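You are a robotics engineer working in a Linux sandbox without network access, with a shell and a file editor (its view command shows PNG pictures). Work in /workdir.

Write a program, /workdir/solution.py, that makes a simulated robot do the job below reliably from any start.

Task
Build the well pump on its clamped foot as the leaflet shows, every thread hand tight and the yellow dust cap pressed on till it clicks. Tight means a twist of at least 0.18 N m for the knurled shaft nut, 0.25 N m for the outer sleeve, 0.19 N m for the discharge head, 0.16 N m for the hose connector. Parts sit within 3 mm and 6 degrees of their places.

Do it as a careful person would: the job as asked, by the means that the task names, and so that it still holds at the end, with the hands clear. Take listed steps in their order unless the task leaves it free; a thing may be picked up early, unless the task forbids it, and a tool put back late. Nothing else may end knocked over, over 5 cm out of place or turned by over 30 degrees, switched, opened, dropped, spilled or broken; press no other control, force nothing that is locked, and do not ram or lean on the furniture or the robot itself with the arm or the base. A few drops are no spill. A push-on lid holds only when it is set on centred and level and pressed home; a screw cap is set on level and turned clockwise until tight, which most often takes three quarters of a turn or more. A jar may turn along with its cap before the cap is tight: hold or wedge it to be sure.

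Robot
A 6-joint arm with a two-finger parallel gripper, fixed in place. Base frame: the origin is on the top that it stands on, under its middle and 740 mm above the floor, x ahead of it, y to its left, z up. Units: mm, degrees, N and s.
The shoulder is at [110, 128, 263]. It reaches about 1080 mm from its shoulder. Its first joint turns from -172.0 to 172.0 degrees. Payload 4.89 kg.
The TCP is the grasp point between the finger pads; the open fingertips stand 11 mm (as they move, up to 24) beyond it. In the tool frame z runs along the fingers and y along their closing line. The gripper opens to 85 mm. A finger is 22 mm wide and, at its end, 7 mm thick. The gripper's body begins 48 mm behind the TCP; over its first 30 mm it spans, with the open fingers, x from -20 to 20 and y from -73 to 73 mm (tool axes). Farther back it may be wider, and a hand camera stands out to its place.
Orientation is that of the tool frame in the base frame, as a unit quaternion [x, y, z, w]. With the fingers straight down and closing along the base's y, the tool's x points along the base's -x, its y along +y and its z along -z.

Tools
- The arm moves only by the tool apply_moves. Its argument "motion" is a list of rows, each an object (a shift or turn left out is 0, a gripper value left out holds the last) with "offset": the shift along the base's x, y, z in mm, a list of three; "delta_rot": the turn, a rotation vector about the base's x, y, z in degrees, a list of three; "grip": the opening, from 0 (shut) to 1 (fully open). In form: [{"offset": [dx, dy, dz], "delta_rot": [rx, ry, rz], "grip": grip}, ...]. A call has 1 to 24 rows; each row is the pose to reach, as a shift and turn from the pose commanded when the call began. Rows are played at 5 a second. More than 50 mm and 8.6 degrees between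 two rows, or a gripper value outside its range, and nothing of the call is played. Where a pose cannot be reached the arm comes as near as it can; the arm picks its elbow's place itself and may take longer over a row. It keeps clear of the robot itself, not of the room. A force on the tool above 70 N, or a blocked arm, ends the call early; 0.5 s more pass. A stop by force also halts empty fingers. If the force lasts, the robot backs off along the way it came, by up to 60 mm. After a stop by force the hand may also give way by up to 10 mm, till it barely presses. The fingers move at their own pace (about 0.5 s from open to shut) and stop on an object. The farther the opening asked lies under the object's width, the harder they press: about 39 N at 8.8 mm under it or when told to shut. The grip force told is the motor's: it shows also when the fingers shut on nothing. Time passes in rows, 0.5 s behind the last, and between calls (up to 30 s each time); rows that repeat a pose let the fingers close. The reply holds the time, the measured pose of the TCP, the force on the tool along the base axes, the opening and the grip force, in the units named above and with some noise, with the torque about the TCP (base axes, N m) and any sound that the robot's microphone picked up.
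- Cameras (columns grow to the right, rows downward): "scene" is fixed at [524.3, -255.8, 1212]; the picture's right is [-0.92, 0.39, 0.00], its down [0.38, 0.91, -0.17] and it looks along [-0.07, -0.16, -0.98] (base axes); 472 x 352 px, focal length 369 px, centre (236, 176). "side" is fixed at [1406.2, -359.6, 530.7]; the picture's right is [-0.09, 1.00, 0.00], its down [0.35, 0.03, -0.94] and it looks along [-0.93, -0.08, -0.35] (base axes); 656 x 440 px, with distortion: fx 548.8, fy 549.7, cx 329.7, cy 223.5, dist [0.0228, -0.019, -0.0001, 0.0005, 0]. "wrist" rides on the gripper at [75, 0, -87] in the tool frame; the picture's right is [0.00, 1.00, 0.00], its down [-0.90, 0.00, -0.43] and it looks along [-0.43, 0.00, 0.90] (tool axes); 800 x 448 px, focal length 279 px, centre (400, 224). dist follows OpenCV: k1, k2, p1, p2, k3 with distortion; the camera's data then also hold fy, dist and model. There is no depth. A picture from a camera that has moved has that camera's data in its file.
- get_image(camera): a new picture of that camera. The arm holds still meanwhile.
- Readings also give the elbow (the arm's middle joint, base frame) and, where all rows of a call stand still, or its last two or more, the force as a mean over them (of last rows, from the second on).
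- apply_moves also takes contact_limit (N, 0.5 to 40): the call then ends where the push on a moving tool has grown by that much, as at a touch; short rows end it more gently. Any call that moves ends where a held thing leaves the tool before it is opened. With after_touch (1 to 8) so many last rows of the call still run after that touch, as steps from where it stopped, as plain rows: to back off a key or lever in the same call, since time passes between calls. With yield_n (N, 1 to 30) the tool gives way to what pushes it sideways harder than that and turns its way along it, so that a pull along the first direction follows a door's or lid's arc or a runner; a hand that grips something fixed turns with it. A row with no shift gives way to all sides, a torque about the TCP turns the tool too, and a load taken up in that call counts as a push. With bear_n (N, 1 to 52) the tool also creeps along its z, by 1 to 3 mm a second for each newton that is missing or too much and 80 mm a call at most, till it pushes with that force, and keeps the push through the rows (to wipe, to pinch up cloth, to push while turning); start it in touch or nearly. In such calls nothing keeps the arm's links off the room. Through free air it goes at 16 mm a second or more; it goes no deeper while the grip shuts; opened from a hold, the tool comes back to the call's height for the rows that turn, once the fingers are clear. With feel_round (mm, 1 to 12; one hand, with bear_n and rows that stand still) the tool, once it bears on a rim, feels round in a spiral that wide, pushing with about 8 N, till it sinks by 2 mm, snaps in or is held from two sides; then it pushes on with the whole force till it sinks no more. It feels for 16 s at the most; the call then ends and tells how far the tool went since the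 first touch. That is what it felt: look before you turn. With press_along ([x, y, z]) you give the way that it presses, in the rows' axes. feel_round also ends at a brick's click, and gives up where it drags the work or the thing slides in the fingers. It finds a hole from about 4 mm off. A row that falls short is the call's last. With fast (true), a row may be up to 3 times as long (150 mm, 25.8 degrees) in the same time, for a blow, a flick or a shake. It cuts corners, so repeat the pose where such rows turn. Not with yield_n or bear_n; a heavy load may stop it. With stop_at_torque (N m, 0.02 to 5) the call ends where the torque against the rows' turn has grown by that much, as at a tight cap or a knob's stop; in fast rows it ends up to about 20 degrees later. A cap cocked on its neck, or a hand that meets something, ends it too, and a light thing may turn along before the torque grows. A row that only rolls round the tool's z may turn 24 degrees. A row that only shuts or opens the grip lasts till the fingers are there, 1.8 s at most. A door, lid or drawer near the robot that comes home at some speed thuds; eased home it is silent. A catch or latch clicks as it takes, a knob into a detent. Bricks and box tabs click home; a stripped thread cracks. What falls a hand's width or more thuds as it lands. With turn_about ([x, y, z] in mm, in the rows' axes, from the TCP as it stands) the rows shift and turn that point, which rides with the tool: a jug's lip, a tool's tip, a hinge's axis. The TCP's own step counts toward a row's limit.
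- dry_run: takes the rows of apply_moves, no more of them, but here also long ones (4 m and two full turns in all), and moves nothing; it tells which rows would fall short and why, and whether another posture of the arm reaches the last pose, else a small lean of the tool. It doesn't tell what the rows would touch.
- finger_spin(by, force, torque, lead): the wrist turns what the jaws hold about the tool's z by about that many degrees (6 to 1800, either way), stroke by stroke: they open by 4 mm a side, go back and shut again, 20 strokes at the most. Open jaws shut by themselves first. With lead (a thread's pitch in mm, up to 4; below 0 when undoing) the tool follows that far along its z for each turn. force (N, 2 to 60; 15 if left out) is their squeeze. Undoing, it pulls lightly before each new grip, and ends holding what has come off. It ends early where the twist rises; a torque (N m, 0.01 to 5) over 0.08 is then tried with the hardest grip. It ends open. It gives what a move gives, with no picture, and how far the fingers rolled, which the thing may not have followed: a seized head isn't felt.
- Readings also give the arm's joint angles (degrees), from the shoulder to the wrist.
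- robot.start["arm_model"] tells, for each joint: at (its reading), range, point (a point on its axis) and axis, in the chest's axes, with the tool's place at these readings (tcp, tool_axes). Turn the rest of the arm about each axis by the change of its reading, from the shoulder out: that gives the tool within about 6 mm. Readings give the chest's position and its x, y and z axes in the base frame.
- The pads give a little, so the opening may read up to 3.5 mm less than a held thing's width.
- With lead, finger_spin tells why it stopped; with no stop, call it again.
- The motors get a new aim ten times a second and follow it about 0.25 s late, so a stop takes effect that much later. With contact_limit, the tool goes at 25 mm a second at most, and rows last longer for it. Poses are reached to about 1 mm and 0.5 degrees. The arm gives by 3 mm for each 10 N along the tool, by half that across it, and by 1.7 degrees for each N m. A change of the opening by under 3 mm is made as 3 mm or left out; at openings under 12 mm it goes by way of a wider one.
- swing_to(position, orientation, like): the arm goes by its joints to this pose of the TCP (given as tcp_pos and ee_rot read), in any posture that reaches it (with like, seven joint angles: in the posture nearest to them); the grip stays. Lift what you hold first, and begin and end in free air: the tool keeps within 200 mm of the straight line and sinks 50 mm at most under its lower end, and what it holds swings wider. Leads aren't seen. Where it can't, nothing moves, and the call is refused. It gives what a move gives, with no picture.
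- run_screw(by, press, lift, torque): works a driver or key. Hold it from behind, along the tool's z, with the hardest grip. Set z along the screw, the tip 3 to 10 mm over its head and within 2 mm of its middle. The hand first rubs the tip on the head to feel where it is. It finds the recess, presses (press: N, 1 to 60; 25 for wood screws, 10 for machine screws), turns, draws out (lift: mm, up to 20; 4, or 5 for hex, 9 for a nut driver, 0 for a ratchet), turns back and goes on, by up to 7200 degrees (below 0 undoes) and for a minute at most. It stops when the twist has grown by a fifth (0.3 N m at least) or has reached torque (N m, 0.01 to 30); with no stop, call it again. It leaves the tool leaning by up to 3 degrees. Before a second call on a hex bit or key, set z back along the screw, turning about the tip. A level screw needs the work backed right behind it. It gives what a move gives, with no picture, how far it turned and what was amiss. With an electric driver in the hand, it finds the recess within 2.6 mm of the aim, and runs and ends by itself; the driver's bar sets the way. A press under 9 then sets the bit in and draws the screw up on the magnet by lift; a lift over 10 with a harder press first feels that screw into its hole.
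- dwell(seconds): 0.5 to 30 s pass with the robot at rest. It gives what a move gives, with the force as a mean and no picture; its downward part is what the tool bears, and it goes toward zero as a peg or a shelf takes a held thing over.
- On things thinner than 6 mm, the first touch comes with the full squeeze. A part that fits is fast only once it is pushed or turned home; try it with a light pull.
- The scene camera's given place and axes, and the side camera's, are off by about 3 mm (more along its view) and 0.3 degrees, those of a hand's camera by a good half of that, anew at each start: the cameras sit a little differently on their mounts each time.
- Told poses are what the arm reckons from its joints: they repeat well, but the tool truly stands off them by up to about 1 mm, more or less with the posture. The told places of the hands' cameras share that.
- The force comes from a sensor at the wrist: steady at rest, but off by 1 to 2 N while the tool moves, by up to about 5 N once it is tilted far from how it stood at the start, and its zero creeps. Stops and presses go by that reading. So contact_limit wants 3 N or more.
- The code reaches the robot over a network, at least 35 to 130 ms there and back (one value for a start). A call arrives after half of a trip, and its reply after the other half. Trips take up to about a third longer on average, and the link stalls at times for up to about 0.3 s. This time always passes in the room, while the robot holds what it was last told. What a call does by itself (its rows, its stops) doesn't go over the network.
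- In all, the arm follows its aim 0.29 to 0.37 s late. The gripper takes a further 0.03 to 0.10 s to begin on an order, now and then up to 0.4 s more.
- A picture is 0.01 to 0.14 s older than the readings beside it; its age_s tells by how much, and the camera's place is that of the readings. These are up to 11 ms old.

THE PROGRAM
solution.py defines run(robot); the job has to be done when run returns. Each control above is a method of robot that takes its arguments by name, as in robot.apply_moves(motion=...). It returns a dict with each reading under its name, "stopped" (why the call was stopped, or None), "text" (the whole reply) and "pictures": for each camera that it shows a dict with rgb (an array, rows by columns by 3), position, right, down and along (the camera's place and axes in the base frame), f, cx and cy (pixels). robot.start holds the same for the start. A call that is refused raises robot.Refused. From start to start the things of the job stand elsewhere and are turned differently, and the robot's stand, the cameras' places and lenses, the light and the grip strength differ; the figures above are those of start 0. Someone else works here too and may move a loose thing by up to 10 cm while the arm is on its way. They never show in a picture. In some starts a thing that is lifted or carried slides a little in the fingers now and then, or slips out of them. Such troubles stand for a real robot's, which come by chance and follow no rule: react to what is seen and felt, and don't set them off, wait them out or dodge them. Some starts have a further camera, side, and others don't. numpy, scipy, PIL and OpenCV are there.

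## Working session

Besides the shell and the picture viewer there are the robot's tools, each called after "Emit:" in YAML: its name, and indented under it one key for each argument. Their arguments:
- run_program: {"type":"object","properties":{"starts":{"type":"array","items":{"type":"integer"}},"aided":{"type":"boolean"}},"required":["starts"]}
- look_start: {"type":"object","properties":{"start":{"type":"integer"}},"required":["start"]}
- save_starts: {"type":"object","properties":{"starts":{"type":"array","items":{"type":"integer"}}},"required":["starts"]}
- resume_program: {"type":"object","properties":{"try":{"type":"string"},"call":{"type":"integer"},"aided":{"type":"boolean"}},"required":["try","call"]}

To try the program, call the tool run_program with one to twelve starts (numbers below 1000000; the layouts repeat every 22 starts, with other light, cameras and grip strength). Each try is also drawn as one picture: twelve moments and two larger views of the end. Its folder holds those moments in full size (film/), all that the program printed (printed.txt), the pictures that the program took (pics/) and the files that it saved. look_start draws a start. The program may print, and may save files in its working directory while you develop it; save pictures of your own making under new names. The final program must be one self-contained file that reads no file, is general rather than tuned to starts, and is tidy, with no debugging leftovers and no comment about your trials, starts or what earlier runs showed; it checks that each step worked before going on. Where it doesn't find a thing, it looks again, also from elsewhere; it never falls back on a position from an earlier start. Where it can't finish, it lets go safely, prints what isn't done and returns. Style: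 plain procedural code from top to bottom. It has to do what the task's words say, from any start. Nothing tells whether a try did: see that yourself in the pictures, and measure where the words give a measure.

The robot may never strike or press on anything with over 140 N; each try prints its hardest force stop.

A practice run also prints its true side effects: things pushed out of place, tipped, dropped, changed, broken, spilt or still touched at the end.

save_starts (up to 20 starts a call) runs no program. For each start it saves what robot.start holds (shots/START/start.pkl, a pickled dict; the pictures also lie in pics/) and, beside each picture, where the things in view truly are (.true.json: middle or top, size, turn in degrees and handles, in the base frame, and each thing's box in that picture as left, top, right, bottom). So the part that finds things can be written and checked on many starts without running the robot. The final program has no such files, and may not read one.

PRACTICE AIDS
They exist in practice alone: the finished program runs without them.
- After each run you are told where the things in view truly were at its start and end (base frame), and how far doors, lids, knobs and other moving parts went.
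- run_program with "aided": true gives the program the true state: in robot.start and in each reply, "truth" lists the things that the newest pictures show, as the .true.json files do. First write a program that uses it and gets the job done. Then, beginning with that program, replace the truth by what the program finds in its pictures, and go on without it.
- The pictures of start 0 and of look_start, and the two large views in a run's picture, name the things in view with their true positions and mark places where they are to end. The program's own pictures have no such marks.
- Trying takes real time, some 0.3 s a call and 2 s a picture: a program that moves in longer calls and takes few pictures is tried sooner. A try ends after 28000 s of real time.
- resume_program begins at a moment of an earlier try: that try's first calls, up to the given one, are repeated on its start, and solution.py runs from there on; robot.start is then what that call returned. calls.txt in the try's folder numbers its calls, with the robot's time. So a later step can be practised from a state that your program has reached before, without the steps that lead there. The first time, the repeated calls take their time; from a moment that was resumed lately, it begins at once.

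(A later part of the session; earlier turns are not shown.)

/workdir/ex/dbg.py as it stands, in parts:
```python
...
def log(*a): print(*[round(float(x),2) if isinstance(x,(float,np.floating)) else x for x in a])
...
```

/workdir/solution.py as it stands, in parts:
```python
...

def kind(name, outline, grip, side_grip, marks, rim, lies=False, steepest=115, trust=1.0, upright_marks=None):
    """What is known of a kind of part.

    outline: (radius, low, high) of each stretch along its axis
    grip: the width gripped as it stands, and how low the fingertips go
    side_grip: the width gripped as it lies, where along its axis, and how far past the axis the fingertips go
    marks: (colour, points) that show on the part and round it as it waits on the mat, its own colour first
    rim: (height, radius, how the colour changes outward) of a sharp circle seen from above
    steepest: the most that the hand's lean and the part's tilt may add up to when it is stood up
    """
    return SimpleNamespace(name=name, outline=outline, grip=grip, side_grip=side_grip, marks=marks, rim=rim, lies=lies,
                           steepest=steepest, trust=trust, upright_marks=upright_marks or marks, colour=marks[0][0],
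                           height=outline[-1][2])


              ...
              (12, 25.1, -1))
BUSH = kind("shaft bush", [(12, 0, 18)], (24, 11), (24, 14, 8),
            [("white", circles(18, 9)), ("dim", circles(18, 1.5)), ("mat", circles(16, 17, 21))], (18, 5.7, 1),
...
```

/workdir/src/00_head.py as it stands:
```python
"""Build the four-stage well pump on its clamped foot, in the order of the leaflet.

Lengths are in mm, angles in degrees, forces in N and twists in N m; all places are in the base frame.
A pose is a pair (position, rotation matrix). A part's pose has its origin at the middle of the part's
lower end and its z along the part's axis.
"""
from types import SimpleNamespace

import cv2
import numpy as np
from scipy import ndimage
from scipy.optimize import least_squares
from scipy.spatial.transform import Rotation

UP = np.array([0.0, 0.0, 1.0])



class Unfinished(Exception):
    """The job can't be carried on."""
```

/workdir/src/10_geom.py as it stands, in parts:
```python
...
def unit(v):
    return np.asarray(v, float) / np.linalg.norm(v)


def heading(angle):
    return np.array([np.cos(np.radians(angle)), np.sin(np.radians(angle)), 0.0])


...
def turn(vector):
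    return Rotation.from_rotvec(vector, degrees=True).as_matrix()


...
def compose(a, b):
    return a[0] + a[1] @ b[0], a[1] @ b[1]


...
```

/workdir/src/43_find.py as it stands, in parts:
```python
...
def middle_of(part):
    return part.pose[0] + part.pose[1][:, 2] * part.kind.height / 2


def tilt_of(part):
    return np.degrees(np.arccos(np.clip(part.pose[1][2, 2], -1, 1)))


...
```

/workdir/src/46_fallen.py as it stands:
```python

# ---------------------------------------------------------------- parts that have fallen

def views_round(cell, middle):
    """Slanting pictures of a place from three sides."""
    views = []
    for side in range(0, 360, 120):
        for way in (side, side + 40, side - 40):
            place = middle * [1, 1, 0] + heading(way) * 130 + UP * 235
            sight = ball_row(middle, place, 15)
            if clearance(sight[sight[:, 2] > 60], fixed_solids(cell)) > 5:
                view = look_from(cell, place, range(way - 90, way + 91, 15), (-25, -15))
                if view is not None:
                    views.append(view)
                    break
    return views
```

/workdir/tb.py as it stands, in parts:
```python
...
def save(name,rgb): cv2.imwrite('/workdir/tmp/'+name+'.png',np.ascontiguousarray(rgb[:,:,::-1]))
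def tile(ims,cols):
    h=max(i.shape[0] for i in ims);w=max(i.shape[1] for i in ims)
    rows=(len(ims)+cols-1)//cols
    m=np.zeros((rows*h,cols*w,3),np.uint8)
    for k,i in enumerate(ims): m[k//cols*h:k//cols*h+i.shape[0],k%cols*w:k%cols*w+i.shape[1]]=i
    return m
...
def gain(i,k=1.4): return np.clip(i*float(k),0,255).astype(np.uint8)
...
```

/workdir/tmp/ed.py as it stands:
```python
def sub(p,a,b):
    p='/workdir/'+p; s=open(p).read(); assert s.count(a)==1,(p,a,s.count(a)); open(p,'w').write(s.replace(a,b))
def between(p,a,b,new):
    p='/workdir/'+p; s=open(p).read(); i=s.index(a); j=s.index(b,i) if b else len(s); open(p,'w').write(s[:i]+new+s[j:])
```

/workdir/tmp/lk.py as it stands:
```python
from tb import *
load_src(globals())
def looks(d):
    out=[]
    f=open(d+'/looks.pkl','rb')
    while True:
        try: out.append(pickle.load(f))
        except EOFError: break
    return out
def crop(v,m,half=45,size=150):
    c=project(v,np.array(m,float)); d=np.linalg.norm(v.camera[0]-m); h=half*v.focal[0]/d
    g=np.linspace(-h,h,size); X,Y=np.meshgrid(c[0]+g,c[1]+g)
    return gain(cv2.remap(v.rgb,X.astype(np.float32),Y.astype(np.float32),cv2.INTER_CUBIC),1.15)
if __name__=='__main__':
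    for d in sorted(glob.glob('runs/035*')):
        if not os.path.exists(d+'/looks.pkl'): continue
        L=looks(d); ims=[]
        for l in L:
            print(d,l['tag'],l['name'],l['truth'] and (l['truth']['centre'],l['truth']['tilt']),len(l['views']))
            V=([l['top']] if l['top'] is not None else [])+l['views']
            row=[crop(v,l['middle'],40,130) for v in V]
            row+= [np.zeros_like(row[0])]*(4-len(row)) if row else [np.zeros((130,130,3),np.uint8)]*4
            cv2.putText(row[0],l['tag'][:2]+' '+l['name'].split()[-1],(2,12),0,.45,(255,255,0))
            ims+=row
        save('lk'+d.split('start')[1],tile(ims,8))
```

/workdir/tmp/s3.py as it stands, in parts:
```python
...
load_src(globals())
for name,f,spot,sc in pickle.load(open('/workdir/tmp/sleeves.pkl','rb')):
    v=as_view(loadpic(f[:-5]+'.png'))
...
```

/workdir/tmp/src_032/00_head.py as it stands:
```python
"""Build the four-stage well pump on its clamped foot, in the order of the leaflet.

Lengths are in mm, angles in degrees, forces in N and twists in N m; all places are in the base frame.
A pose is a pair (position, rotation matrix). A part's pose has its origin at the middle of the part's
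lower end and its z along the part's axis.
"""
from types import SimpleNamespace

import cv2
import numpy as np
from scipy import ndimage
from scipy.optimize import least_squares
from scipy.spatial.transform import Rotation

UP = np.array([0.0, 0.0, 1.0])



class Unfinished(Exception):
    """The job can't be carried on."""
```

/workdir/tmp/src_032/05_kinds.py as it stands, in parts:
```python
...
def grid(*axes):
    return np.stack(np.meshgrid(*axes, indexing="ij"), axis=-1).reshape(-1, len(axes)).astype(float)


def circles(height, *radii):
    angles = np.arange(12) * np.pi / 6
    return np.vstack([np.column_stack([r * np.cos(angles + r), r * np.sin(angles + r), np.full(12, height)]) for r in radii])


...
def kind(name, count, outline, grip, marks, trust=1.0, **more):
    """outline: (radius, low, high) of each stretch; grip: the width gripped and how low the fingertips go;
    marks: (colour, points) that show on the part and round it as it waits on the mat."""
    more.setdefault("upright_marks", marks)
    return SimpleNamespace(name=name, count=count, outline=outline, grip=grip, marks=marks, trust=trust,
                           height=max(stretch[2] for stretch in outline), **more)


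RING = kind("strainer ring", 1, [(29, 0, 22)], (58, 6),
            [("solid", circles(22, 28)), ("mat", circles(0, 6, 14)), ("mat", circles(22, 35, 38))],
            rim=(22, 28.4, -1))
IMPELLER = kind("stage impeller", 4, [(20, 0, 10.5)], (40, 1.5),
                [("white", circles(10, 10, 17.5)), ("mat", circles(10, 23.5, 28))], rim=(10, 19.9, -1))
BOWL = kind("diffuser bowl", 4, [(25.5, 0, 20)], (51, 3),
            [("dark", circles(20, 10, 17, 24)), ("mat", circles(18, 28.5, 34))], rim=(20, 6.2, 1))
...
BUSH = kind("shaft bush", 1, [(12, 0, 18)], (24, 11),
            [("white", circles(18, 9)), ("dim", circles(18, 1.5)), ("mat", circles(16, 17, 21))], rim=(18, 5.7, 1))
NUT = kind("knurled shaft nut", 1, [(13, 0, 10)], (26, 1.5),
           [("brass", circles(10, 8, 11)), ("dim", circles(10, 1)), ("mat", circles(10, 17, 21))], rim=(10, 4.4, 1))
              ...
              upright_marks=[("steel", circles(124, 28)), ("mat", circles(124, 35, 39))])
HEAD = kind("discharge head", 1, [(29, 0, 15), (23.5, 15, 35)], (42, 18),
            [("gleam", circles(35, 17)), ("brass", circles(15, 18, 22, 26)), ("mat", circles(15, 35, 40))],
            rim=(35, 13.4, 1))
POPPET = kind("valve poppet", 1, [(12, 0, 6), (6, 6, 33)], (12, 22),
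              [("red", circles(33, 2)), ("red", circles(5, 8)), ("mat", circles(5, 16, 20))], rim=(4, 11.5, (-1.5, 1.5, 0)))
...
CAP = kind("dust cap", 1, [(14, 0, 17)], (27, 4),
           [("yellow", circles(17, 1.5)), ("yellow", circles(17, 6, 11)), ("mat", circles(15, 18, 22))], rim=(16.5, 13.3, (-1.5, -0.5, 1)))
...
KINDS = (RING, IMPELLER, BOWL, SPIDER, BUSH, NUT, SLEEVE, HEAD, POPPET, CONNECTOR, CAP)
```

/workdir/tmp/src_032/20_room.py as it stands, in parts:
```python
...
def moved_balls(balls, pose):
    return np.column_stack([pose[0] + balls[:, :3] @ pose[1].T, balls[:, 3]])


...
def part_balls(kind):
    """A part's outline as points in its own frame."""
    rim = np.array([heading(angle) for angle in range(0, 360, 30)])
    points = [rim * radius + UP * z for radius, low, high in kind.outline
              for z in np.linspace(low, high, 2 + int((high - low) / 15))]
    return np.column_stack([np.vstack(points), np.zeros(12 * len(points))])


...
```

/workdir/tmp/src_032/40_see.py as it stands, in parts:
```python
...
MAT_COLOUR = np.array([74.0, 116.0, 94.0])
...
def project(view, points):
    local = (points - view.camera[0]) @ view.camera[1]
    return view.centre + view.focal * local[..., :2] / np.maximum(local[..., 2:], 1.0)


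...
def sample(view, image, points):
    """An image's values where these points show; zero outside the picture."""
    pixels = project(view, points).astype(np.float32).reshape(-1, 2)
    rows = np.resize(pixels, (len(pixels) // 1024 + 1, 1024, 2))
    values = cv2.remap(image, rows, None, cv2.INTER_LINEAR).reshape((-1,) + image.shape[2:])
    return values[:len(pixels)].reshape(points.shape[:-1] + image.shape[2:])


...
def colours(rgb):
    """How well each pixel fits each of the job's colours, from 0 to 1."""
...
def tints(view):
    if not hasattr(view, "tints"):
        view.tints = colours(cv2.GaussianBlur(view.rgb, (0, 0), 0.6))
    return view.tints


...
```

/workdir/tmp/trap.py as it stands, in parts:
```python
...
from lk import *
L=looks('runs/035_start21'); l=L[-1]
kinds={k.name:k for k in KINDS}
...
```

```bash
cd /workdir && python3 - <<'E'
import sys; sys.path.insert(0,'tmp')
from ed import *
sub('src/05_kinds.py','BUSH = kind("shaft bush", [(12, 0, 18)]','BUSH = kind("shaft bush", [(9, 0, 9.5), (12, 9.5, 18)]')
sub('src/05_kinds.py','[(29, 0, 15), (23.5, 15, 35)]','[(27, 0, 9), (29, 9, 15), (23.5, 15, 35)]')
E
cat >> src/46_fallen.py <<'E'


def bulk_of(kind):
    """The radius of the ball round a part's middle that holds it."""
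    return np.hypot(max(radius for radius, low, high in kind.outline), kind.height / 2)


def close_up(view, middle, reach):
    """What a picture shows within this reach of a place, as a small picture of its own."""
    zoom = 70 * np.linalg.norm(middle - view.camera[0]) / (reach * view.focal[0])
    shift = 70 - zoom * project(view, middle)
    rgb = cv2.warpAffine(view.rgb, np.column_stack([np.eye(2) * zoom, shift]), (141, 141), borderValue=tuple(MAT_COLOUR))
    return SimpleNamespace(rgb=rgb, camera=view.camera, focal=view.focal * zoom, centre=view.centre * zoom + shift)


def patch_of(view, kind):
    """The pixels that have a kind's colour, and those that they surround."""
    return ndimage.binary_fill_holes(cv2.morphologyEx(tints(view)[kind.colour], cv2.MORPH_CLOSE, np.ones((3, 3))) > 0.4)


def shadow_of(view, kind, pose):
    """The pixels that a part in this pose covers."""
    mask = np.zeros(view.rgb.shape[:2], np.uint8)
    for ends in kind.hulls:
        pixels = project(view, pose[0] + ends @ pose[1].T)
        cv2.fillConvexPoly(mask, cv2.convexHull((pixels * 16).astype(np.int32)), 1, shift=4)
    return mask > 0


def fit_outline(views, kind, rough):
    """The pose near a rough place in which a part covers its colour in all these views, and how well it does."""
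    spots = rough * [1, 1, 0] + grid(np.arange(-36, 37, 3), np.arange(-36, 37, 3), np.arange(5, 15 + bulk_of(kind), 3))
    near = [close_up(view, rough, 1.3 * bulk_of(kind) + 50) for view in views]
    depths = [sample(view, ndimage.distance_transform_edt(patch_of(view, kind)).astype(np.float32), spots) for view in near]
    middle = spots[np.argmax(np.sqrt(depths).sum(axis=0) - np.linalg.norm(spots - rough, axis=1) / 30)]
    views = [close_up(view, middle, 1.5 * bulk_of(kind) + 8) for view in views]
    patches = [patch_of(view, kind) for view in views]
    worths = [np.where(patch, 1.0, -0.2 - 0.8 * tints(view)["mat"]) for view, patch in zip(views, patches)]

    def pose_of(guess, axes):
        axes = axes @ turn([4 * guess[3], 4 * guess[4], 0])
        return middle + guess[:3] - axes[:, 2] * kind.height / 2, axes

    def cost(guess, axes):
        return -sum(worth[shadow_of(view, kind, pose_of(guess, axes))].sum() for view, worth in zip(views, worths))

    trials = [turn(heading(yaw) * tilt) for tilt in range(0, 181, 30) for yaw in range(0, 360, 30 if tilt % 180 else 360)]
    fits = [(minimize(cost, np.zeros(5), (axes,), "Nelder-Mead", options=dict(maxfev=220, initial_simplex=4 * np.eye(6, 5))), axes)
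            for axes in sorted(trials, key=lambda axes: cost(np.zeros(5), axes))[:12]]
    best, axes = min(fits, key=lambda fit: fit[0].fun)
    pose = pose_of(best.x, axes)
    shadows = [shadow_of(view, kind, pose) for view in views]
    match = [np.sum(shadow & patch) / np.sum(shadow | patch & ndimage.binary_dilation(shadow, iterations=10))
             for shadow, patch in zip(shadows, patches)]
    return pose, np.median(match)
E
python3 - <<'E'
import sys; sys.path.insert(0,'/workdir/tmp')
from ed import *
sub('/workdir/src/00_head.py','import least_squares','import least_squares, minimize')
sub('/workdir/src/05_kinds.py','''                           height=outline[-1][2])''','''                           height=outline[-1][2],
                           hulls=[np.vstack([circles(low, radius), circles(high, radius)]) for radius, low, high in outline])''')
E
cat > tmp/fo.py <<'E'
import sys,time; sys.path.insert(0,'tmp')
from lk import *
kinds={k.name:k for k in KINDS}
for s in sys.argv[1:]:
    L=looks('runs/035_start'+s); ims=[]
    for l in L:
        V=([l['top']] if l['top'] is not None else [])+l['views']
        if len(V)<2: continue
        k=kinds[l['name']]; t=time.time()
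        pose,m=fit_outline(V,k,np.array(l['middle'],float))
        p=SimpleNamespace(kind=k,pose=pose); low=moved_balls(part_balls(k),pose)[:,2].min()
        print(s,l['tag'][:2],l['name'].split()[-1],middle_of(p).round(1),'tilt %.0f low %.1f match %.2f t %.1f'%(tilt_of(p),low,m,time.time()-t),l['truth'] and (l['truth']['centre'],l['truth']['tilt']))
        row=[]
        for v in V:
            c=close_up(v,middle_of(p),1.5*bulk_of(k)+8); im=gain(c.rgb,1.1)
            sh=shadow_of(c,k,pose); im[sh&~ndimage.binary_erosion(sh)]=(255,0,255)
            pa=patch_of(c,k); im[pa&~ndimage.binary_erosion(pa)]=(0,255,255); row.append(im)
        ims+=row+[np.zeros_like(row[0])]*(4-len(row))
    save('fo'+s,tile(ims,8))
E
python3 tmp/fo.py 20
```

```text
Traceback (most recent call last):
  File "<stdin>", line 3, in <module>
  File "/workdir/tmp/ed.py", line 2, in sub
    p='/workdir/'+p; s=open(p).read(); assert s.count(a)==1,(p,a,s.count(a)); open(p,'w').write(s.replace(a,b))
                       ~~~~^^^
FileNotFoundError: [Errno 2] No such file or directory: '/workdir//workdir/src/00_head.py'
Traceback (most recent call last):
  File "/workdir/tmp/fo.py", line 10, in <module>
    pose,m=fit_outline(V,k,np.array(l['middle'],float))
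           ~~~~~~~~~~~^^^^^^^^^^^^^^^^^^^^^^^^^^^^^^^^^
  File "<string>", line 960, in fit_outline
  File "<string>", line 960, in <lambda>
  File "<string>", line 956, in cost
  File "<string>", line 956, in <genexpr>
  File "<string>", line 935, in shadow_of
AttributeError: 'types.SimpleNamespace' object has no attribute 'hulls'
```

View /workdir/tmp/fo20.png

```text
The path /workdir/tmp/fo20.png does not exist. Please provide a valid path.
```

```bash
cd /workdir && python3 - <<'E'
import sys; sys.path.insert(0,'/workdir/tmp')
from ed import *
sub('src/00_head.py','import least_squares','import least_squares, minimize')
sub('src/05_kinds.py','''                           height=outline[-1][2])''','''                           height=outline[-1][2],
                           hulls=[np.vstack([circles(low, radius), circles(high, radius)]) for radius, low, high in outline])''')
E
python3 tmp/fo.py 20
```

```text
20 up spider [ 153.  -572.7    5.1] tilt 178 low -1.8 match 0.92 t 0.4 ([153.0, -573.0, 6.0], 0)
20 fl spider [432.8  70.1   5.2] tilt 3 low -1.9 match 0.92 t 0.5 ([433.0, 70.0, 6.0], 180)
20 up cap [288.4 -75.7   5.3] tilt 178 low -3.7 match 0.82 t 0.4 None
20 fl cap [ 207.9 -559.2   10.3] tilt 88 low -4.0 match 0.88 t 0.4 None
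20 up bush [ 272.3 -755.6   13.5] tilt 160 low 1.0 match 0.85 t 0.6 ([273.0, -756.0, 9.0], 0)
20 fl bush [462.9 -98.9   9.8] tilt 90 low -2.2 match 0.85 t 0.6 ([463.0, -99.0, 12.0], 90)
20 up head [  71.3 -331.6    5.6] tilt 160 low -18.7 match 0.95 t 0.5 ([73.0, -333.0, 17.0], 0)
20 fl head [ 306.2 -501.    21.1] tilt 107 low -6.5 match 0.55 t 0.8 ([306.0, -503.0, 26.0], 110)
20 up nut [360.  -83.4   3.3] tilt 16 low -5.1 match 0.94 t 0.4 ([360.0, -84.0, 5.0], 0)
20 up impeller [ 417.7 -468.8    3.4] tilt 178 low -2.5 match 0.92 t 0.5 ([418.0, -469.0, 5.0], 0)
20 fl impeller [ 454.8 -471.6    4.1] tilt 178 low -2.0 match 0.92 t 0.5 ([455.0, -472.0, 5.0], 180)
20 up bowl [ 409.5 -368.7    7.8] tilt 153 low -12.4 match 0.92 t 0.4 ([410.0, -368.0, 10.0], 0)
20 fl bowl [ 470.2 -319.1    9.8] tilt 24 low -9.8 match 0.91 t 0.4 None
20 up ring [ 307.3 -297.    14.9] tilt 26 low -7.7 match 0.90 t 0.4 None
20 fl ring [ 418.6 -412.2   15.4] tilt 152 low -7.4 match 0.90 t 0.4 None
20 up poppet [ 324.9 -199.7   14.2] tilt 1 low -2.4 match 0.91 t 0.6 None
20 fl poppet [ 381.2 -300.2    6.2] tilt 104 low -3.6 match 0.84 t 0.6 None
20 up nut [359.9 -83.4   3.2] tilt 164 low -5.2 match 0.94 t 0.4 None
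20 fl nut [ 387.9 -495.9    3.7] tilt 162 low -5.2 match 0.93 t 0.4 None
```

View /workdir/tmp/fo20.png

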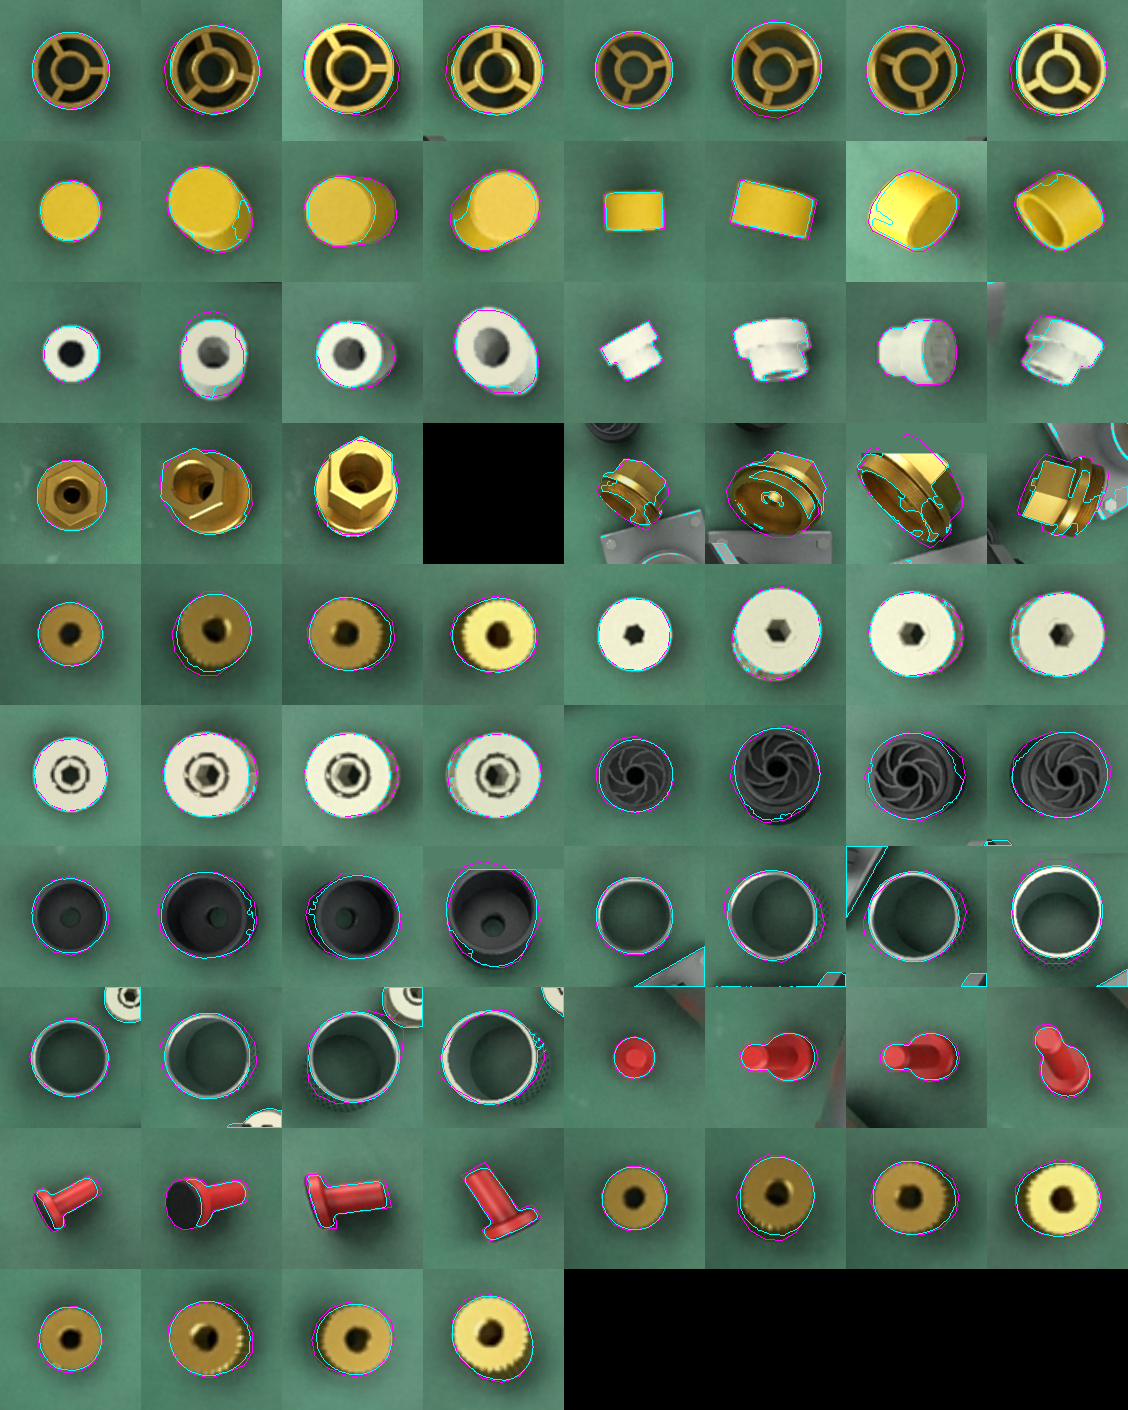

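```bash
cd /workdir && python3 - <<'E'
import sys; sys.path.insert(0,'/workdir/tmp')
from ed import *
s=open('src/46_fallen.py').read()
s=s[:s.index('def patch_of')]+'''def patch_of(view, kind):
    """The pixels that have a kind's colour, in light or in shade, and those that they surround."""
    shaded = np.maximum(tints(view)[kind.colour], colours(view.rgb * 1.7)[kind.colour])
    near = ndimage.binary_dilation(shaded > 0.4, iterations=8) & (tints(view)["mat"] < 0.5) & (tints(view)["steel"] < 0.5)
    return ndimage.binary_fill_holes((shaded > 0.4) | near)


def shadow_of(view, kind, pose):
    """The pixels that a part in this pose covers."""
    mask = np.zeros(view.rgb.shape[:2], np.uint8)
    for ends in kind.hulls:
        pixels = project(view, pose[0] + ends @ pose[1].T)
        cv2.fillConvexPoly(mask, cv2.convexHull((pixels * 16).astype(np.int32)), 1, shift=4)
    return mask > 0


def fit_outline(views, kind, rough):
    """The pose near a rough place in which a part covers its colour in all these views, and how well it does."""
    spots = rough * [1, 1, 0] + grid(np.arange(-36, 37, 3), np.arange(-36, 37, 3), np.arange(5, 15 + bulk_of(kind), 3))
    near = [close_up(view, rough, 1.3 * bulk_of(kind) + 50) for view in views]
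    depths = [sample(view, ndimage.distance_transform_edt(patch_of(view, kind)).astype(np.float32), spots) for view in near]
    middle = spots[np.argmax(np.sqrt(depths).sum(axis=0) - np.linalg.norm(spots - rough, axis=1) / 30)]
    views = [close_up(view, middle, 1.5 * bulk_of(kind) + 8) for view in views]
    patches = [patch_of(view, kind) for view in views]
    worths = [np.where(patch, 1.0, -0.3 - 0.4 * tints(view)["mat"]) for view, patch in zip(views, patches)]
    rims = np.vstack(kind.hulls)

    def pose_of(guess, axes):
        axes = axes @ turn([4 * guess[3], 4 * guess[4], 0])
        place = (middle + guess[:3] - axes[:, 2] * kind.height / 2) * [1, 1, 0]
        return place + UP * (abs(guess[2]) - np.min(rims @ axes[2])), axes

    def cost(guess, axes):
        covered = sum(worth[shadow_of(view, kind, pose_of(guess, axes))].sum() for view, worth in zip(views, worths))
        return -covered * (1 + 0.02 * (abs(pose_of(guess, axes)[1][2, 2]) > 0.999) - 0.002 * abs(guess[2]))

    trials = [turn(heading(yaw) * tilt) for tilt in range(0, 181, 30) for yaw in range(0, 360, 30 if tilt % 180 else 360)]
    trials = [trials[0], trials[-1]] + sorted(trials[1:-1], key=lambda axes: cost(np.zeros(5), axes))[:14]
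    fits = [(minimize(cost, np.zeros(5), (axes,), "Nelder-Mead", options=dict(maxfev=300, initial_simplex=4 * np.eye(6, 5))), axes)
            for axes in trials]
    best, axes = min(fits, key=lambda fit: fit[0].fun)
    pose = pose_of(best.x, axes)
    shadows = [shadow_of(view, kind, pose) for view in views]
    match = [np.sum(shadow & patch) / np.sum(shadow | patch & ndimage.binary_dilation(shadow, iterations=10))
             for shadow, patch in zip(shadows, patches)]
    return pose, np.median(match)
'''
open('src/46_fallen.py','w').write(s)
E
python3 tmp/fo.py 19 20 2 21| sed 's/np.float64//g' | cut -c1-120
```

```text
19 up spider [ 550.3 -453.5    6. ] tilt 180 low 0.0 match 0.94 t 1.0 ([550.0, -454.0, 6.0], 0)
19 fl spider [ 472.6 -359.8    6.1] tilt 180 low 0.0 match 0.94 t 1.1 ([473.0, -361.0, 6.0], 180)
19 up cap [368.7  -9.3   8.5] tilt 0 low 0.0 match 0.86 t 1.1 None
19 fl cap [ 502.8 -438.     8.5] tilt 0 low 0.0 match 0.89 t 1.1 None
19 up bush [ 546.3 -175.7    9. ] tilt 0 low 0.0 match 0.89 t 1.4 ([546.0, -176.0, 9.0], 0)
19 fl bush [ 600.  -168.7   11.9] tilt 86 low -0.0 match 0.89 t 1.4 ([600.0, -169.0, 12.0], 90)
19 up head [ 210.8 -244.4   17.7] tilt 0 low 0.0 match 0.92 t 1.4 ([209.0, -245.0, 18.0], 0)
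19 fl head [ 553.6 -195.6   17.5] tilt 0 low 0.0 match 0.89 t 1.7 ([553.0, -196.0, 18.0], 0)
19 up nut [ 562.2 -204.8   17.3] tilt 178 low 11.9 match 0.72 t 1.1 ([586.0, -236.0, 5.0], 0)
19 fl nut [ 633.4 -240.     5. ] tilt 180 low -0.0 match 0.92 t 1.1 None
19 up impeller [ 641.3 -386.1    5.3] tilt 180 low 0.0 match 0.91 t 1.1 None
19 fl impeller [ 627.5 -401.8    5.3] tilt 0 low 0.0 match 0.91 t 1.1 None
19 up bowl [ 546.6 -322.9   10. ] tilt 180 low -0.0 match 0.88 t 1.0 None
19 fl bowl [ 536.7 -302.8   10.1] tilt 180 low -0.0 match 0.90 t 1.1 None
19 up ring [ 594.8 -531.9   11.3] tilt 1 low 0.0 match 0.88 t 1.1 None
19 fl ring [ 606.3 -527.1   11.2] tilt 0 low -0.0 match 0.88 t 1.1 None
19 up poppet [400.8 -65.2  16.5] tilt 0 low -0.0 match 0.89 t 1.4 None
19 fl poppet [429.3  77.5   9.4] tilt 102 low 0.1 match 0.60 t 1.4 None
20 up spider [ 152.8 -572.5    6. ] tilt 0 low 0.0 match 0.93 t 1.0 ([153.0, -573.0, 6.0], 0)
20 fl spider [433.3  70.    6. ] tilt 0 low 0.0 match 0.94 t 1.1 ([433.0, 70.0, 6.0], 180)
20 up cap [288.8 -74.9   8.5] tilt 180 low 0.0 match 0.89 t 1.0 None
20 fl cap [ 207.2 -557.9   14.6] tilt 85 low -0.1 match 0.88 t 1.0 None
20 up bush [ 273.  -755.6   13.3] tilt 179 low 4.1 match 0.89 t 1.4 ([273.0, -756.0, 9.0], 0)
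20 fl bush [463. -99.  12.] tilt 89 low -0.0 match 0.89 t 1.3 ([463.0, -99.0, 12.0], 90)
20 up head [  74.  -332.8   17.6] tilt 0 low 0.0 match 0.91 t 1.3 ([73.0, -333.0, 17.0], 0)
20 fl head [ 306.1 -499.5   26.8] tilt 103 low -0.8 match 0.81 t 1.7 ([306.0, -503.0, 26.0], 110)
20 up nut [359.8 -83.3   5. ] tilt 0 low -0.0 match 0.90 t 1.0 ([360.0, -84.0, 5.0], 0)
20 up impeller [ 417.5 -468.5    5.3] tilt 0 low 0.0 match 0.91 t 1.1 ([418.0, -469.0, 5.0], 0)
20 fl impeller [ 454.7 -471.6    5.3] tilt 180 low 0.0 match 0.93 t 1.1 ([455.0, -472.0, 5.0], 180)
20 up bowl [ 409.6 -367.8   10. ] tilt 0 low 0.0 match 0.88 t 1.1 ([410.0, -368.0, 10.0], 0)
20 fl bowl [ 469.5 -318.9   10.2] tilt 180 low 0.0 match 0.89 t 1.1 None
20 up ring [ 307.5 -296.4   11.3] tilt 1 low 0.0 match 0.88 t 1.2 None
20 fl ring [ 417.6 -411.6   11.1] tilt 0 low 0.0 match 0.88 t 1.1 None
20 up poppet [ 324.7 -199.8   16.5] tilt 0 low 0.0 match 0.88 t 1.2 None
20 fl poppet [ 380.4 -299.7    9.3] tilt 102 low -0.1 match 0.80 t 1.3 None
20 up nut [359.8 -83.3   5. ] tilt 180 low 0.0 match 0.91 t 1.0 None
20 fl nut [ 388.1 -495.9    5. ] tilt 180 low -0.0 match 0.93 t 1.0 None
2 up spider [ 663.2 -616.9    6.3] tilt 179 low 0.0 match 0.94 t 1.1 ([663.0, -616.0, 6.0], 0)
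2 up cap [ 151.9 -322.7    8.5] tilt 0 low 0.0 match 0.91 t 1.0 None
2 fl cap [ 489.1 -258.9    8.5] tilt 0 low 0.0 match 0.91 t 1.0 None
2 up bush [ 669.8 -407.5    9. ] tilt 0 low 0.0 match 0.90 t 1.3 ([669.0, -407.0, 9.0], 0)
2 fl bush [ 388.2 -469.1   11.9] tilt 87 low -0.0 match 0.93 t 1.3 ([388.0, -469.0, 12.0], 90)
2 up head [ 101.1 -259.5   17.5] tilt 0 low -0.0 match 0.92 t 1.2 ([100.0, -259.0, 18.0], 0)
2 fl head [ 430.4 -300.8   27.5] tilt 111 low -0.3 match 0.90 t 1.7 ([430.0, -300.0, 26.0], 110)
2 up nut [ 356.1 -263.2    5. ] tilt 180 low 0.0 match 0.92 t 1.1 ([356.0, -262.0, 5.0], 0)
2 fl nut [ 358.8 -435.4    5. ] tilt 180 low 0.0 match 0.92 t 1.0 ([359.0, -435.0, 5.0], 180)
2 up impeller [ 575.9 -334.4    5.3] tilt 0 low 0.0 match 0.92 t 1.0 ([575.0, -334.0, 5.0], 0)
2 fl impeller [ 552.  -317.5    5.3] tilt 0 low 0.0 match 0.93 t 1.1 None
2 up bowl [ 485. -388.   10.] tilt 0 low 0.0 match 0.89 t 1.0 None
2 fl bowl [ 460.5 -425.5   10.2] tilt 0 low 0.0 match 0.92 t 1.1 None
2 up ring [ 277.8 -485.1   12.3] tilt 2 low 0.2 match 0.88 t 1.1 None
2 fl ring [ 355.  -489.2   20.7] tilt 22 low -0.2 match 0.85 t 1.0 None
2 up poppet [ 270.3 -151.6   16.5] tilt 0 low 0.0 match 0.92 t 1.3 None
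2 fl poppet [ 482.2 -549.4    9.3] tilt 102 low -0.0 match 0.81 t 1.3 None
2 up spider [ 718.  -630.     6.4] tilt 1 low 0.0 match 0.93 t 1.1 None
2 fl spider [ 505.7 -340.2    6.7] tilt 178 low -0.0 match 0.91 t 1.1 None
21 up spider [ 596.3 -283.8    6. ] tilt 0 low 0.0 match 0.93 t 1.1 ([596.0, -284.0, 6.0], 0)
21 fl spider [ 246.7 -344.4    6.1] tilt 180 low 0.0 match 0.93 t 0.8 ([245.0, -345.0, 6.0], 0)
21 up cap [324.  -97.1   8.5] tilt 180 low 0.0 match 0.86 t 1.0 None
```

```bash
cd /workdir && python3 - <<'E'
import sys; sys.path.insert(0,'/workdir/tmp')
from ed import *
sub('src/05_kinds.py','''                           height=outline[-1][2],
                           hulls=[np.vstack([circles(low, radius), circles(high, radius)]) for radius, low, high in outline])''','''                           height=outline[-1][2])''')
s=open('src/46_fallen.py').read()
s=s[:s.index('def shadow_of')]+'''def hulls_of(outline):
    return [np.vstack([circles(low, radius), circles(high, radius)]) for radius, low, high in outline]


def cover_of(view, hulls, pose):
    """The pixels that a thing in this pose covers."""
    mask = np.zeros(view.rgb.shape[:2], np.uint8)
    for ends in hulls:
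        pixels = np.clip(project(view, pose[0] + ends @ pose[1].T), -2000, 2000)
        cv2.fillConvexPoly(mask, cv2.convexHull((pixels * 16).astype(np.int32)), 1, shift=4)
    return mask > 0


def open_to_view(cell, view, part):
    """The pixels that neither the pump nor any other part covers."""
    things = [(cell.pump, cell.foot)] + [(other.kind.outline, other.pose) for other in cell.parts if other is not part]
    return ~np.any([cover_of(view, hulls_of(outline), pose) for outline, pose in things], axis=0)


def fit_outline(cell, views, part):
    """The pose near a part's rough one in which it covers its colour in all these views, and how well it does."""
    kind, rough, hulls = part.kind, middle_of(part), hulls_of(part.kind.outline)
    spots = rough * [1, 1, 0] + grid(np.arange(-36, 37, 3), np.arange(-36, 37, 3), np.arange(5, 15 + bulk_of(kind), 3))
    depths = 0
    for view in [close_up(view, rough, 1.3 * bulk_of(kind) + 50) for view in views]:
        depth = ndimage.distance_transform_edt(patch_of(view, kind) & open_to_view(cell, view, part))
        depths += sample(view, np.sqrt(depth).astype(np.float32), spots)
    middle = spots[np.argmax(depths - np.linalg.norm(spots - rough, axis=1) / 30)]
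    views = [close_up(view, middle, 1.5 * bulk_of(kind) + 8) for view in views]
    worths = [np.where(patch_of(view, kind), 1, -0.3 - 0.4 * tints(view)["mat"]) * open_to_view(cell, view, part)
              for view in views]

    def pose_of(guess, axes):
        axes = axes @ turn([4 * guess[3], 4 * guess[4], 0])
        place = (middle + guess[:3] - axes[:, 2] * kind.height / 2) * [1, 1, 0]
        return place + UP * (abs(guess[2]) - np.min(np.vstack(hulls) @ axes[2])), axes

    def cost(guess, axes):
        pose = pose_of(guess, axes)
        covered = sum(worth[cover_of(view, hulls, pose)].sum() for view, worth in zip(views, worths))
        return -covered * (1 + 0.02 * (abs(pose[1][2, 2]) > 0.999) - 0.005 * abs(guess[2]))

    trials = [turn(heading(yaw) * tilt) for tilt in range(0, 181, 30) for yaw in range(0, 360, 30 if tilt % 180 else 360)]
    trials = [trials[0], trials[-1]] + sorted(trials[1:-1], key=lambda axes: cost(np.zeros(5), axes))[:14]
    search = dict(maxfev=300, initial_simplex=4 * np.eye(6, 5))
    best, axes = min([(minimize(cost, np.zeros(5), (axes,), "Nelder-Mead", options=search), axes) for axes in trials],
                     key=lambda fit: fit[0].fun)
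    pose, matches = pose_of(best.x, axes), []
    for view, worth in zip(views, worths):
        cover = cover_of(view, hulls, pose)
        near = ndimage.binary_dilation(cover, iterations=10)
        matches.append(np.sum(cover & (worth > 0)) / max(1, np.sum(cover & (worth < 0) | near & (worth > 0))))
    return pose, np.median(matches)


def upper_end_shows(views, part):
    """Whether the end of a part that these views show best is patterned as its upper end should be."""
    ends = [compose(part.pose, (UP * part.kind.height, np.eye(3))), compose(part.pose, (np.zeros(3), turn([180, 0, 0])))]
    facing, end, view = max([(unit(view.camera[0] - end[0]) @ end[1][:, 2], k, view) for k, end in enumerate(ends)
                             for view in views], key=lambda entry: entry[0])
    return facing, end, view, ends[end]
'''
open('src/46_fallen.py','w').write(s)
E
cat > tmp/fo.py <<'E'
import sys,time; sys.path.insert(0,'tmp')
from lk import *
kinds={k.name:k for k in KINDS}
out=[]
for s in sys.argv[1:]:
    L=looks('runs/035_start'+s); ims=[]
    for l in L:
        V=([l['top']] if l['top'] is not None else [])+l['views']
        if len(V)<2: continue
        k=kinds[l['name']]; t=time.time()
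        cell=SimpleNamespace(foot=l['foot'],scenery=l['scenery'],pump=l['pump'],held=None,parts=[SimpleNamespace(kind=kinds[n],pose=p) for n,p in l['others']])
        p=SimpleNamespace(kind=k,pose=(np.array(l['middle'],float)-UP*k.height/2,np.eye(3)))
        pose,m=fit_outline(cell,V,p)
        p.pose=pose; low=moved_balls(part_balls(k),pose)[:,2].min()
        if k in (BUSH,NUT,RING,POPPET,HEAD): print(s,l['tag'][:2],l['name'].split()[-1],middle_of(p).round(1),'tilt %.0f low %.1f match %.2f'%(tilt_of(p),low,m),l['truth'] and (l['truth']['centre'],l['truth']['tilt']))
        if k in (IMPELLER,BOWL,CAP): out.append((s,l['tag'],k.name,pose,V))
pickle.dump(out,open('tmp/faces.pkl','wb'))
E
python3 tmp/fo.py 19 20 2 21| sed 's/np.float64//g' | cut -c1-120 | egrep "nut|bush|ring"
cat > tmp/fa.py <<'E'
import sys,time; sys.path.insert(0,'tmp')
from lk import *
kinds={k.name:k for k in KINDS}
for s,tag,n,pose,V in sorted(pickle.load(open('tmp/faces.pkl','rb')),key=lambda e:e[2]):
    p=SimpleNamespace(kind=kinds[n],pose=pose)
    facing,e,view,end=upper_end_shows(V,p)
    a,b={'stage impeller':(7.5,13),'diffuser bowl':(10,20),'dust cap':(0,11.5)}[n]
    pts=grid(np.arange(-b,b+.1,.5),np.arange(-b,b+.1,.5),(0,)); N=int(np.sqrt(len(pts)))
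    sh=np.log(sample(view,view.rgb,end[0]+pts@end[1].T).mean(1)+10).reshape(N,N)
    r=np.linalg.norm(pts,axis=1).reshape(N,N); m=(r>=a)&(r<=b)
    g=ndimage.gaussian_gradient_magnitude(sh,1.5)*2
    print(s,tag[:2],n,'facing %.2f'%facing,'std %.3f grad %.3f med %.3f'%(sh[m].std(),g[m].mean(),np.median(g[m])))
E
python3 tmp/fa.py
```

```text
19 up bush [ 546.1 -176.     9. ] tilt 0 low -0.0 match 0.90 ([546.0, -176.0, 9.0], 0)
19 fl bush [ 600.  -168.8   12. ] tilt 88 low -0.0 match 0.89 ([600.0, -169.0, 12.0], 90)
19 up nut [ 586.2 -235.2    5. ] tilt 180 low -0.0 match 0.91 ([586.0, -236.0, 5.0], 0)
19 fl nut [ 633.4 -239.9    5. ] tilt 180 low 0.0 match 0.92 None
19 up ring [ 594.7 -531.8   11.1] tilt 0 low 0.0 match 0.88 None
19 fl ring [ 606.3 -526.8   11.1] tilt 180 low 0.0 match 0.88 None
20 up bush [ 272.8 -755.7    9. ] tilt 0 low 0.0 match 0.89 ([273.0, -756.0, 9.0], 0)
20 fl bush [462.8 -99.   11.9] tilt 87 low -0.0 match 0.90 ([463.0, -99.0, 12.0], 90)
20 up nut [359.9 -83.2   5. ] tilt 0 low 0.0 match 0.90 ([360.0, -84.0, 5.0], 0)
20 up ring [ 307.7 -296.3   11.1] tilt 180 low 0.0 match 0.88 None
20 fl ring [ 417.3 -411.6   11.1] tilt 180 low 0.0 match 0.88 None
20 up nut [359.8 -83.4   5. ] tilt 180 low -0.0 match 0.91 None
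20 fl nut [ 388. -496.    5.] tilt 180 low -0.0 match 0.93 None
2 up bush [ 669.8 -407.5    9. ] tilt 0 low 0.0 match 0.90 ([669.0, -407.0, 9.0], 0)
2 fl bush [ 388.2 -469.1   11.9] tilt 87 low -0.0 match 0.93 ([388.0, -469.0, 12.0], 90)
2 up nut [ 356.1 -263.2    5. ] tilt 180 low 0.0 match 0.92 ([356.0, -262.0, 5.0], 0)
2 fl nut [ 358.8 -435.3    5. ] tilt 180 low 0.0 match 0.92 ([359.0, -435.0, 5.0], 180)
2 up ring [ 277.5 -485.    11.7] tilt 179 low 0.0 match 0.89 None
2 fl ring [ 353.7 -490.4   12.2] tilt 178 low 0.0 match 0.91 None
19 up diffuser bowl facing 1.00 std 0.232 grad 0.127 med 0.115
19 fl diffuser bowl facing 1.00 std 0.109 grad 0.032 med 0.029
20 up diffuser bowl facing 1.00 std 0.216 grad 0.118 med 0.107
20 fl diffuser bowl facing 1.00 std 0.118 grad 0.036 med 0.033
2 up diffuser bowl facing 1.00 std 0.233 grad 0.123 med 0.111
2 fl diffuser bowl facing 1.00 std 0.154 grad 0.035 med 0.033
19 up dust cap facing 1.00 std 0.007 grad 0.006 med 0.003
19 fl dust cap facing 1.00 std 0.244 grad 0.121 med 0.046
20 up dust cap facing 1.00 std 0.011 grad 0.007 med 0.004
20 fl dust cap facing 0.51 std 0.148 grad 0.038 med 0.012
2 up dust cap facing 1.00 std 0.013 grad 0.006 med 0.004
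2 fl dust cap facing 1.00 std 0.235 grad 0.111 med 0.042
21 up dust cap facing 1.00 std 0.012 grad 0.008 med 0.005
19 up stage impeller facing 1.00 std 0.006 grad 0.004 med 0.002
19 fl stage impeller facing 1.00 std 0.007 grad 0.004 med 0.002
20 up stage impeller facing 1.00 std 0.006 grad 0.005 med 0.003
20 fl stage impeller facing 1.00 std 0.392 grad 0.234 med 0.230
2 up stage impeller facing 1.00 std 0.004 grad 0.003 med 0.001
2 fl stage impeller facing 1.00 std 0.410 grad 0.249 med 0.252
```

```bash
cd /workdir && python3 - <<'E'
import sys; sys.path.insert(0,'/workdir/tmp')
from ed import *
# ---- kinds
sub('src/05_kinds.py','def kind(name, outline, grip, side_grip, marks, rim, lies=False, steepest=115, trust=1.0, upright_marks=None):',
 'def kind(name, outline, grip, side_grip, marks, rim, **more):')
between('src/05_kinds.py','    steepest: the most','RING = kind','''    lies: it waits on its side; upright_marks then show once it has been stood up
    trust: how much its marks count against those of another kind
    ends: "alike" or "shaped", or else (inner radius, outer radius, how strong a pattern, whether the upper end has it)
    steepest: the most that the hand's lean and the part's tilt may add up to when it is stood up
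    """
    usual = dict(lies=False, upright_marks=marks, trust=1.0, ends="shaped", steepest=115)
    return SimpleNamespace(name=name, outline=outline, grip=grip, side_grip=side_grip, marks=marks, rim=rim,
                           colour=marks[0][0], height=outline[-1][2], **{**usual, **more})


''')
print(open('src/05_kinds.py').read()[900:2300])
E
cat tmp/ed.py
```

```text
ngertips go
    side_grip: the width gripped as it lies, where along its axis, and how far past the axis the fingertips go
    marks: (colour, points) that show on the part and round it as it waits on the mat, its own colour first
    rim: (height, radius, how the colour changes outward) of a sharp circle seen from above
    lies: it waits on its side; upright_marks then show once it has been stood up
    trust: how much its marks count against those of another kind
    ends: "alike" or "shaped", or else (inner radius, outer radius, how strong a pattern, whether the upper end has it)
    steepest: the most that the hand's lean and the part's tilt may add up to when it is stood up
    """
    usual = dict(lies=False, upright_marks=marks, trust=1.0, ends="shaped", steepest=115)
    return SimpleNamespace(name=name, outline=outline, grip=grip, side_grip=side_grip, marks=marks, rim=rim,
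                           colour=marks[0][0], height=outline[-1][2], **{**usual, **more})


RING = kind("strainer ring", [(29, 0, 22)], (58, 6), (58, 11, 9),
            [("solid", circles(22, 28)), ("mat", circles(0, 6, 14)), ("mat", circles(22, 35, 38))], (22, 28.4, -1))
IMPELLER = kind("stage impeller", [(20, 0, 10.5)], (40, 1.5), (40, 5, 10),
                [("white", circles(10, 10, 17.5)), ("mat", circles(10, 23.5, 28))], (10, 19.9, -1))
BOWL = kind("diffuser bowl", [(25.5, 0, 20)], (51, 3),
def sub(p,a,b):
    p='/workdir/'+p; s=open(p).read(); assert s.count(a)==1,(p,a,s.count(a)); open(p,'w').write(s.replace(a,b))
def between(p,a,b,new):
    p='/workdir/'+p; s=open(p).read(); i=s.index(a); j=s.index(b,i) if b else len(s); open(p,'w').write(s[:i]+new+s[j:])
```

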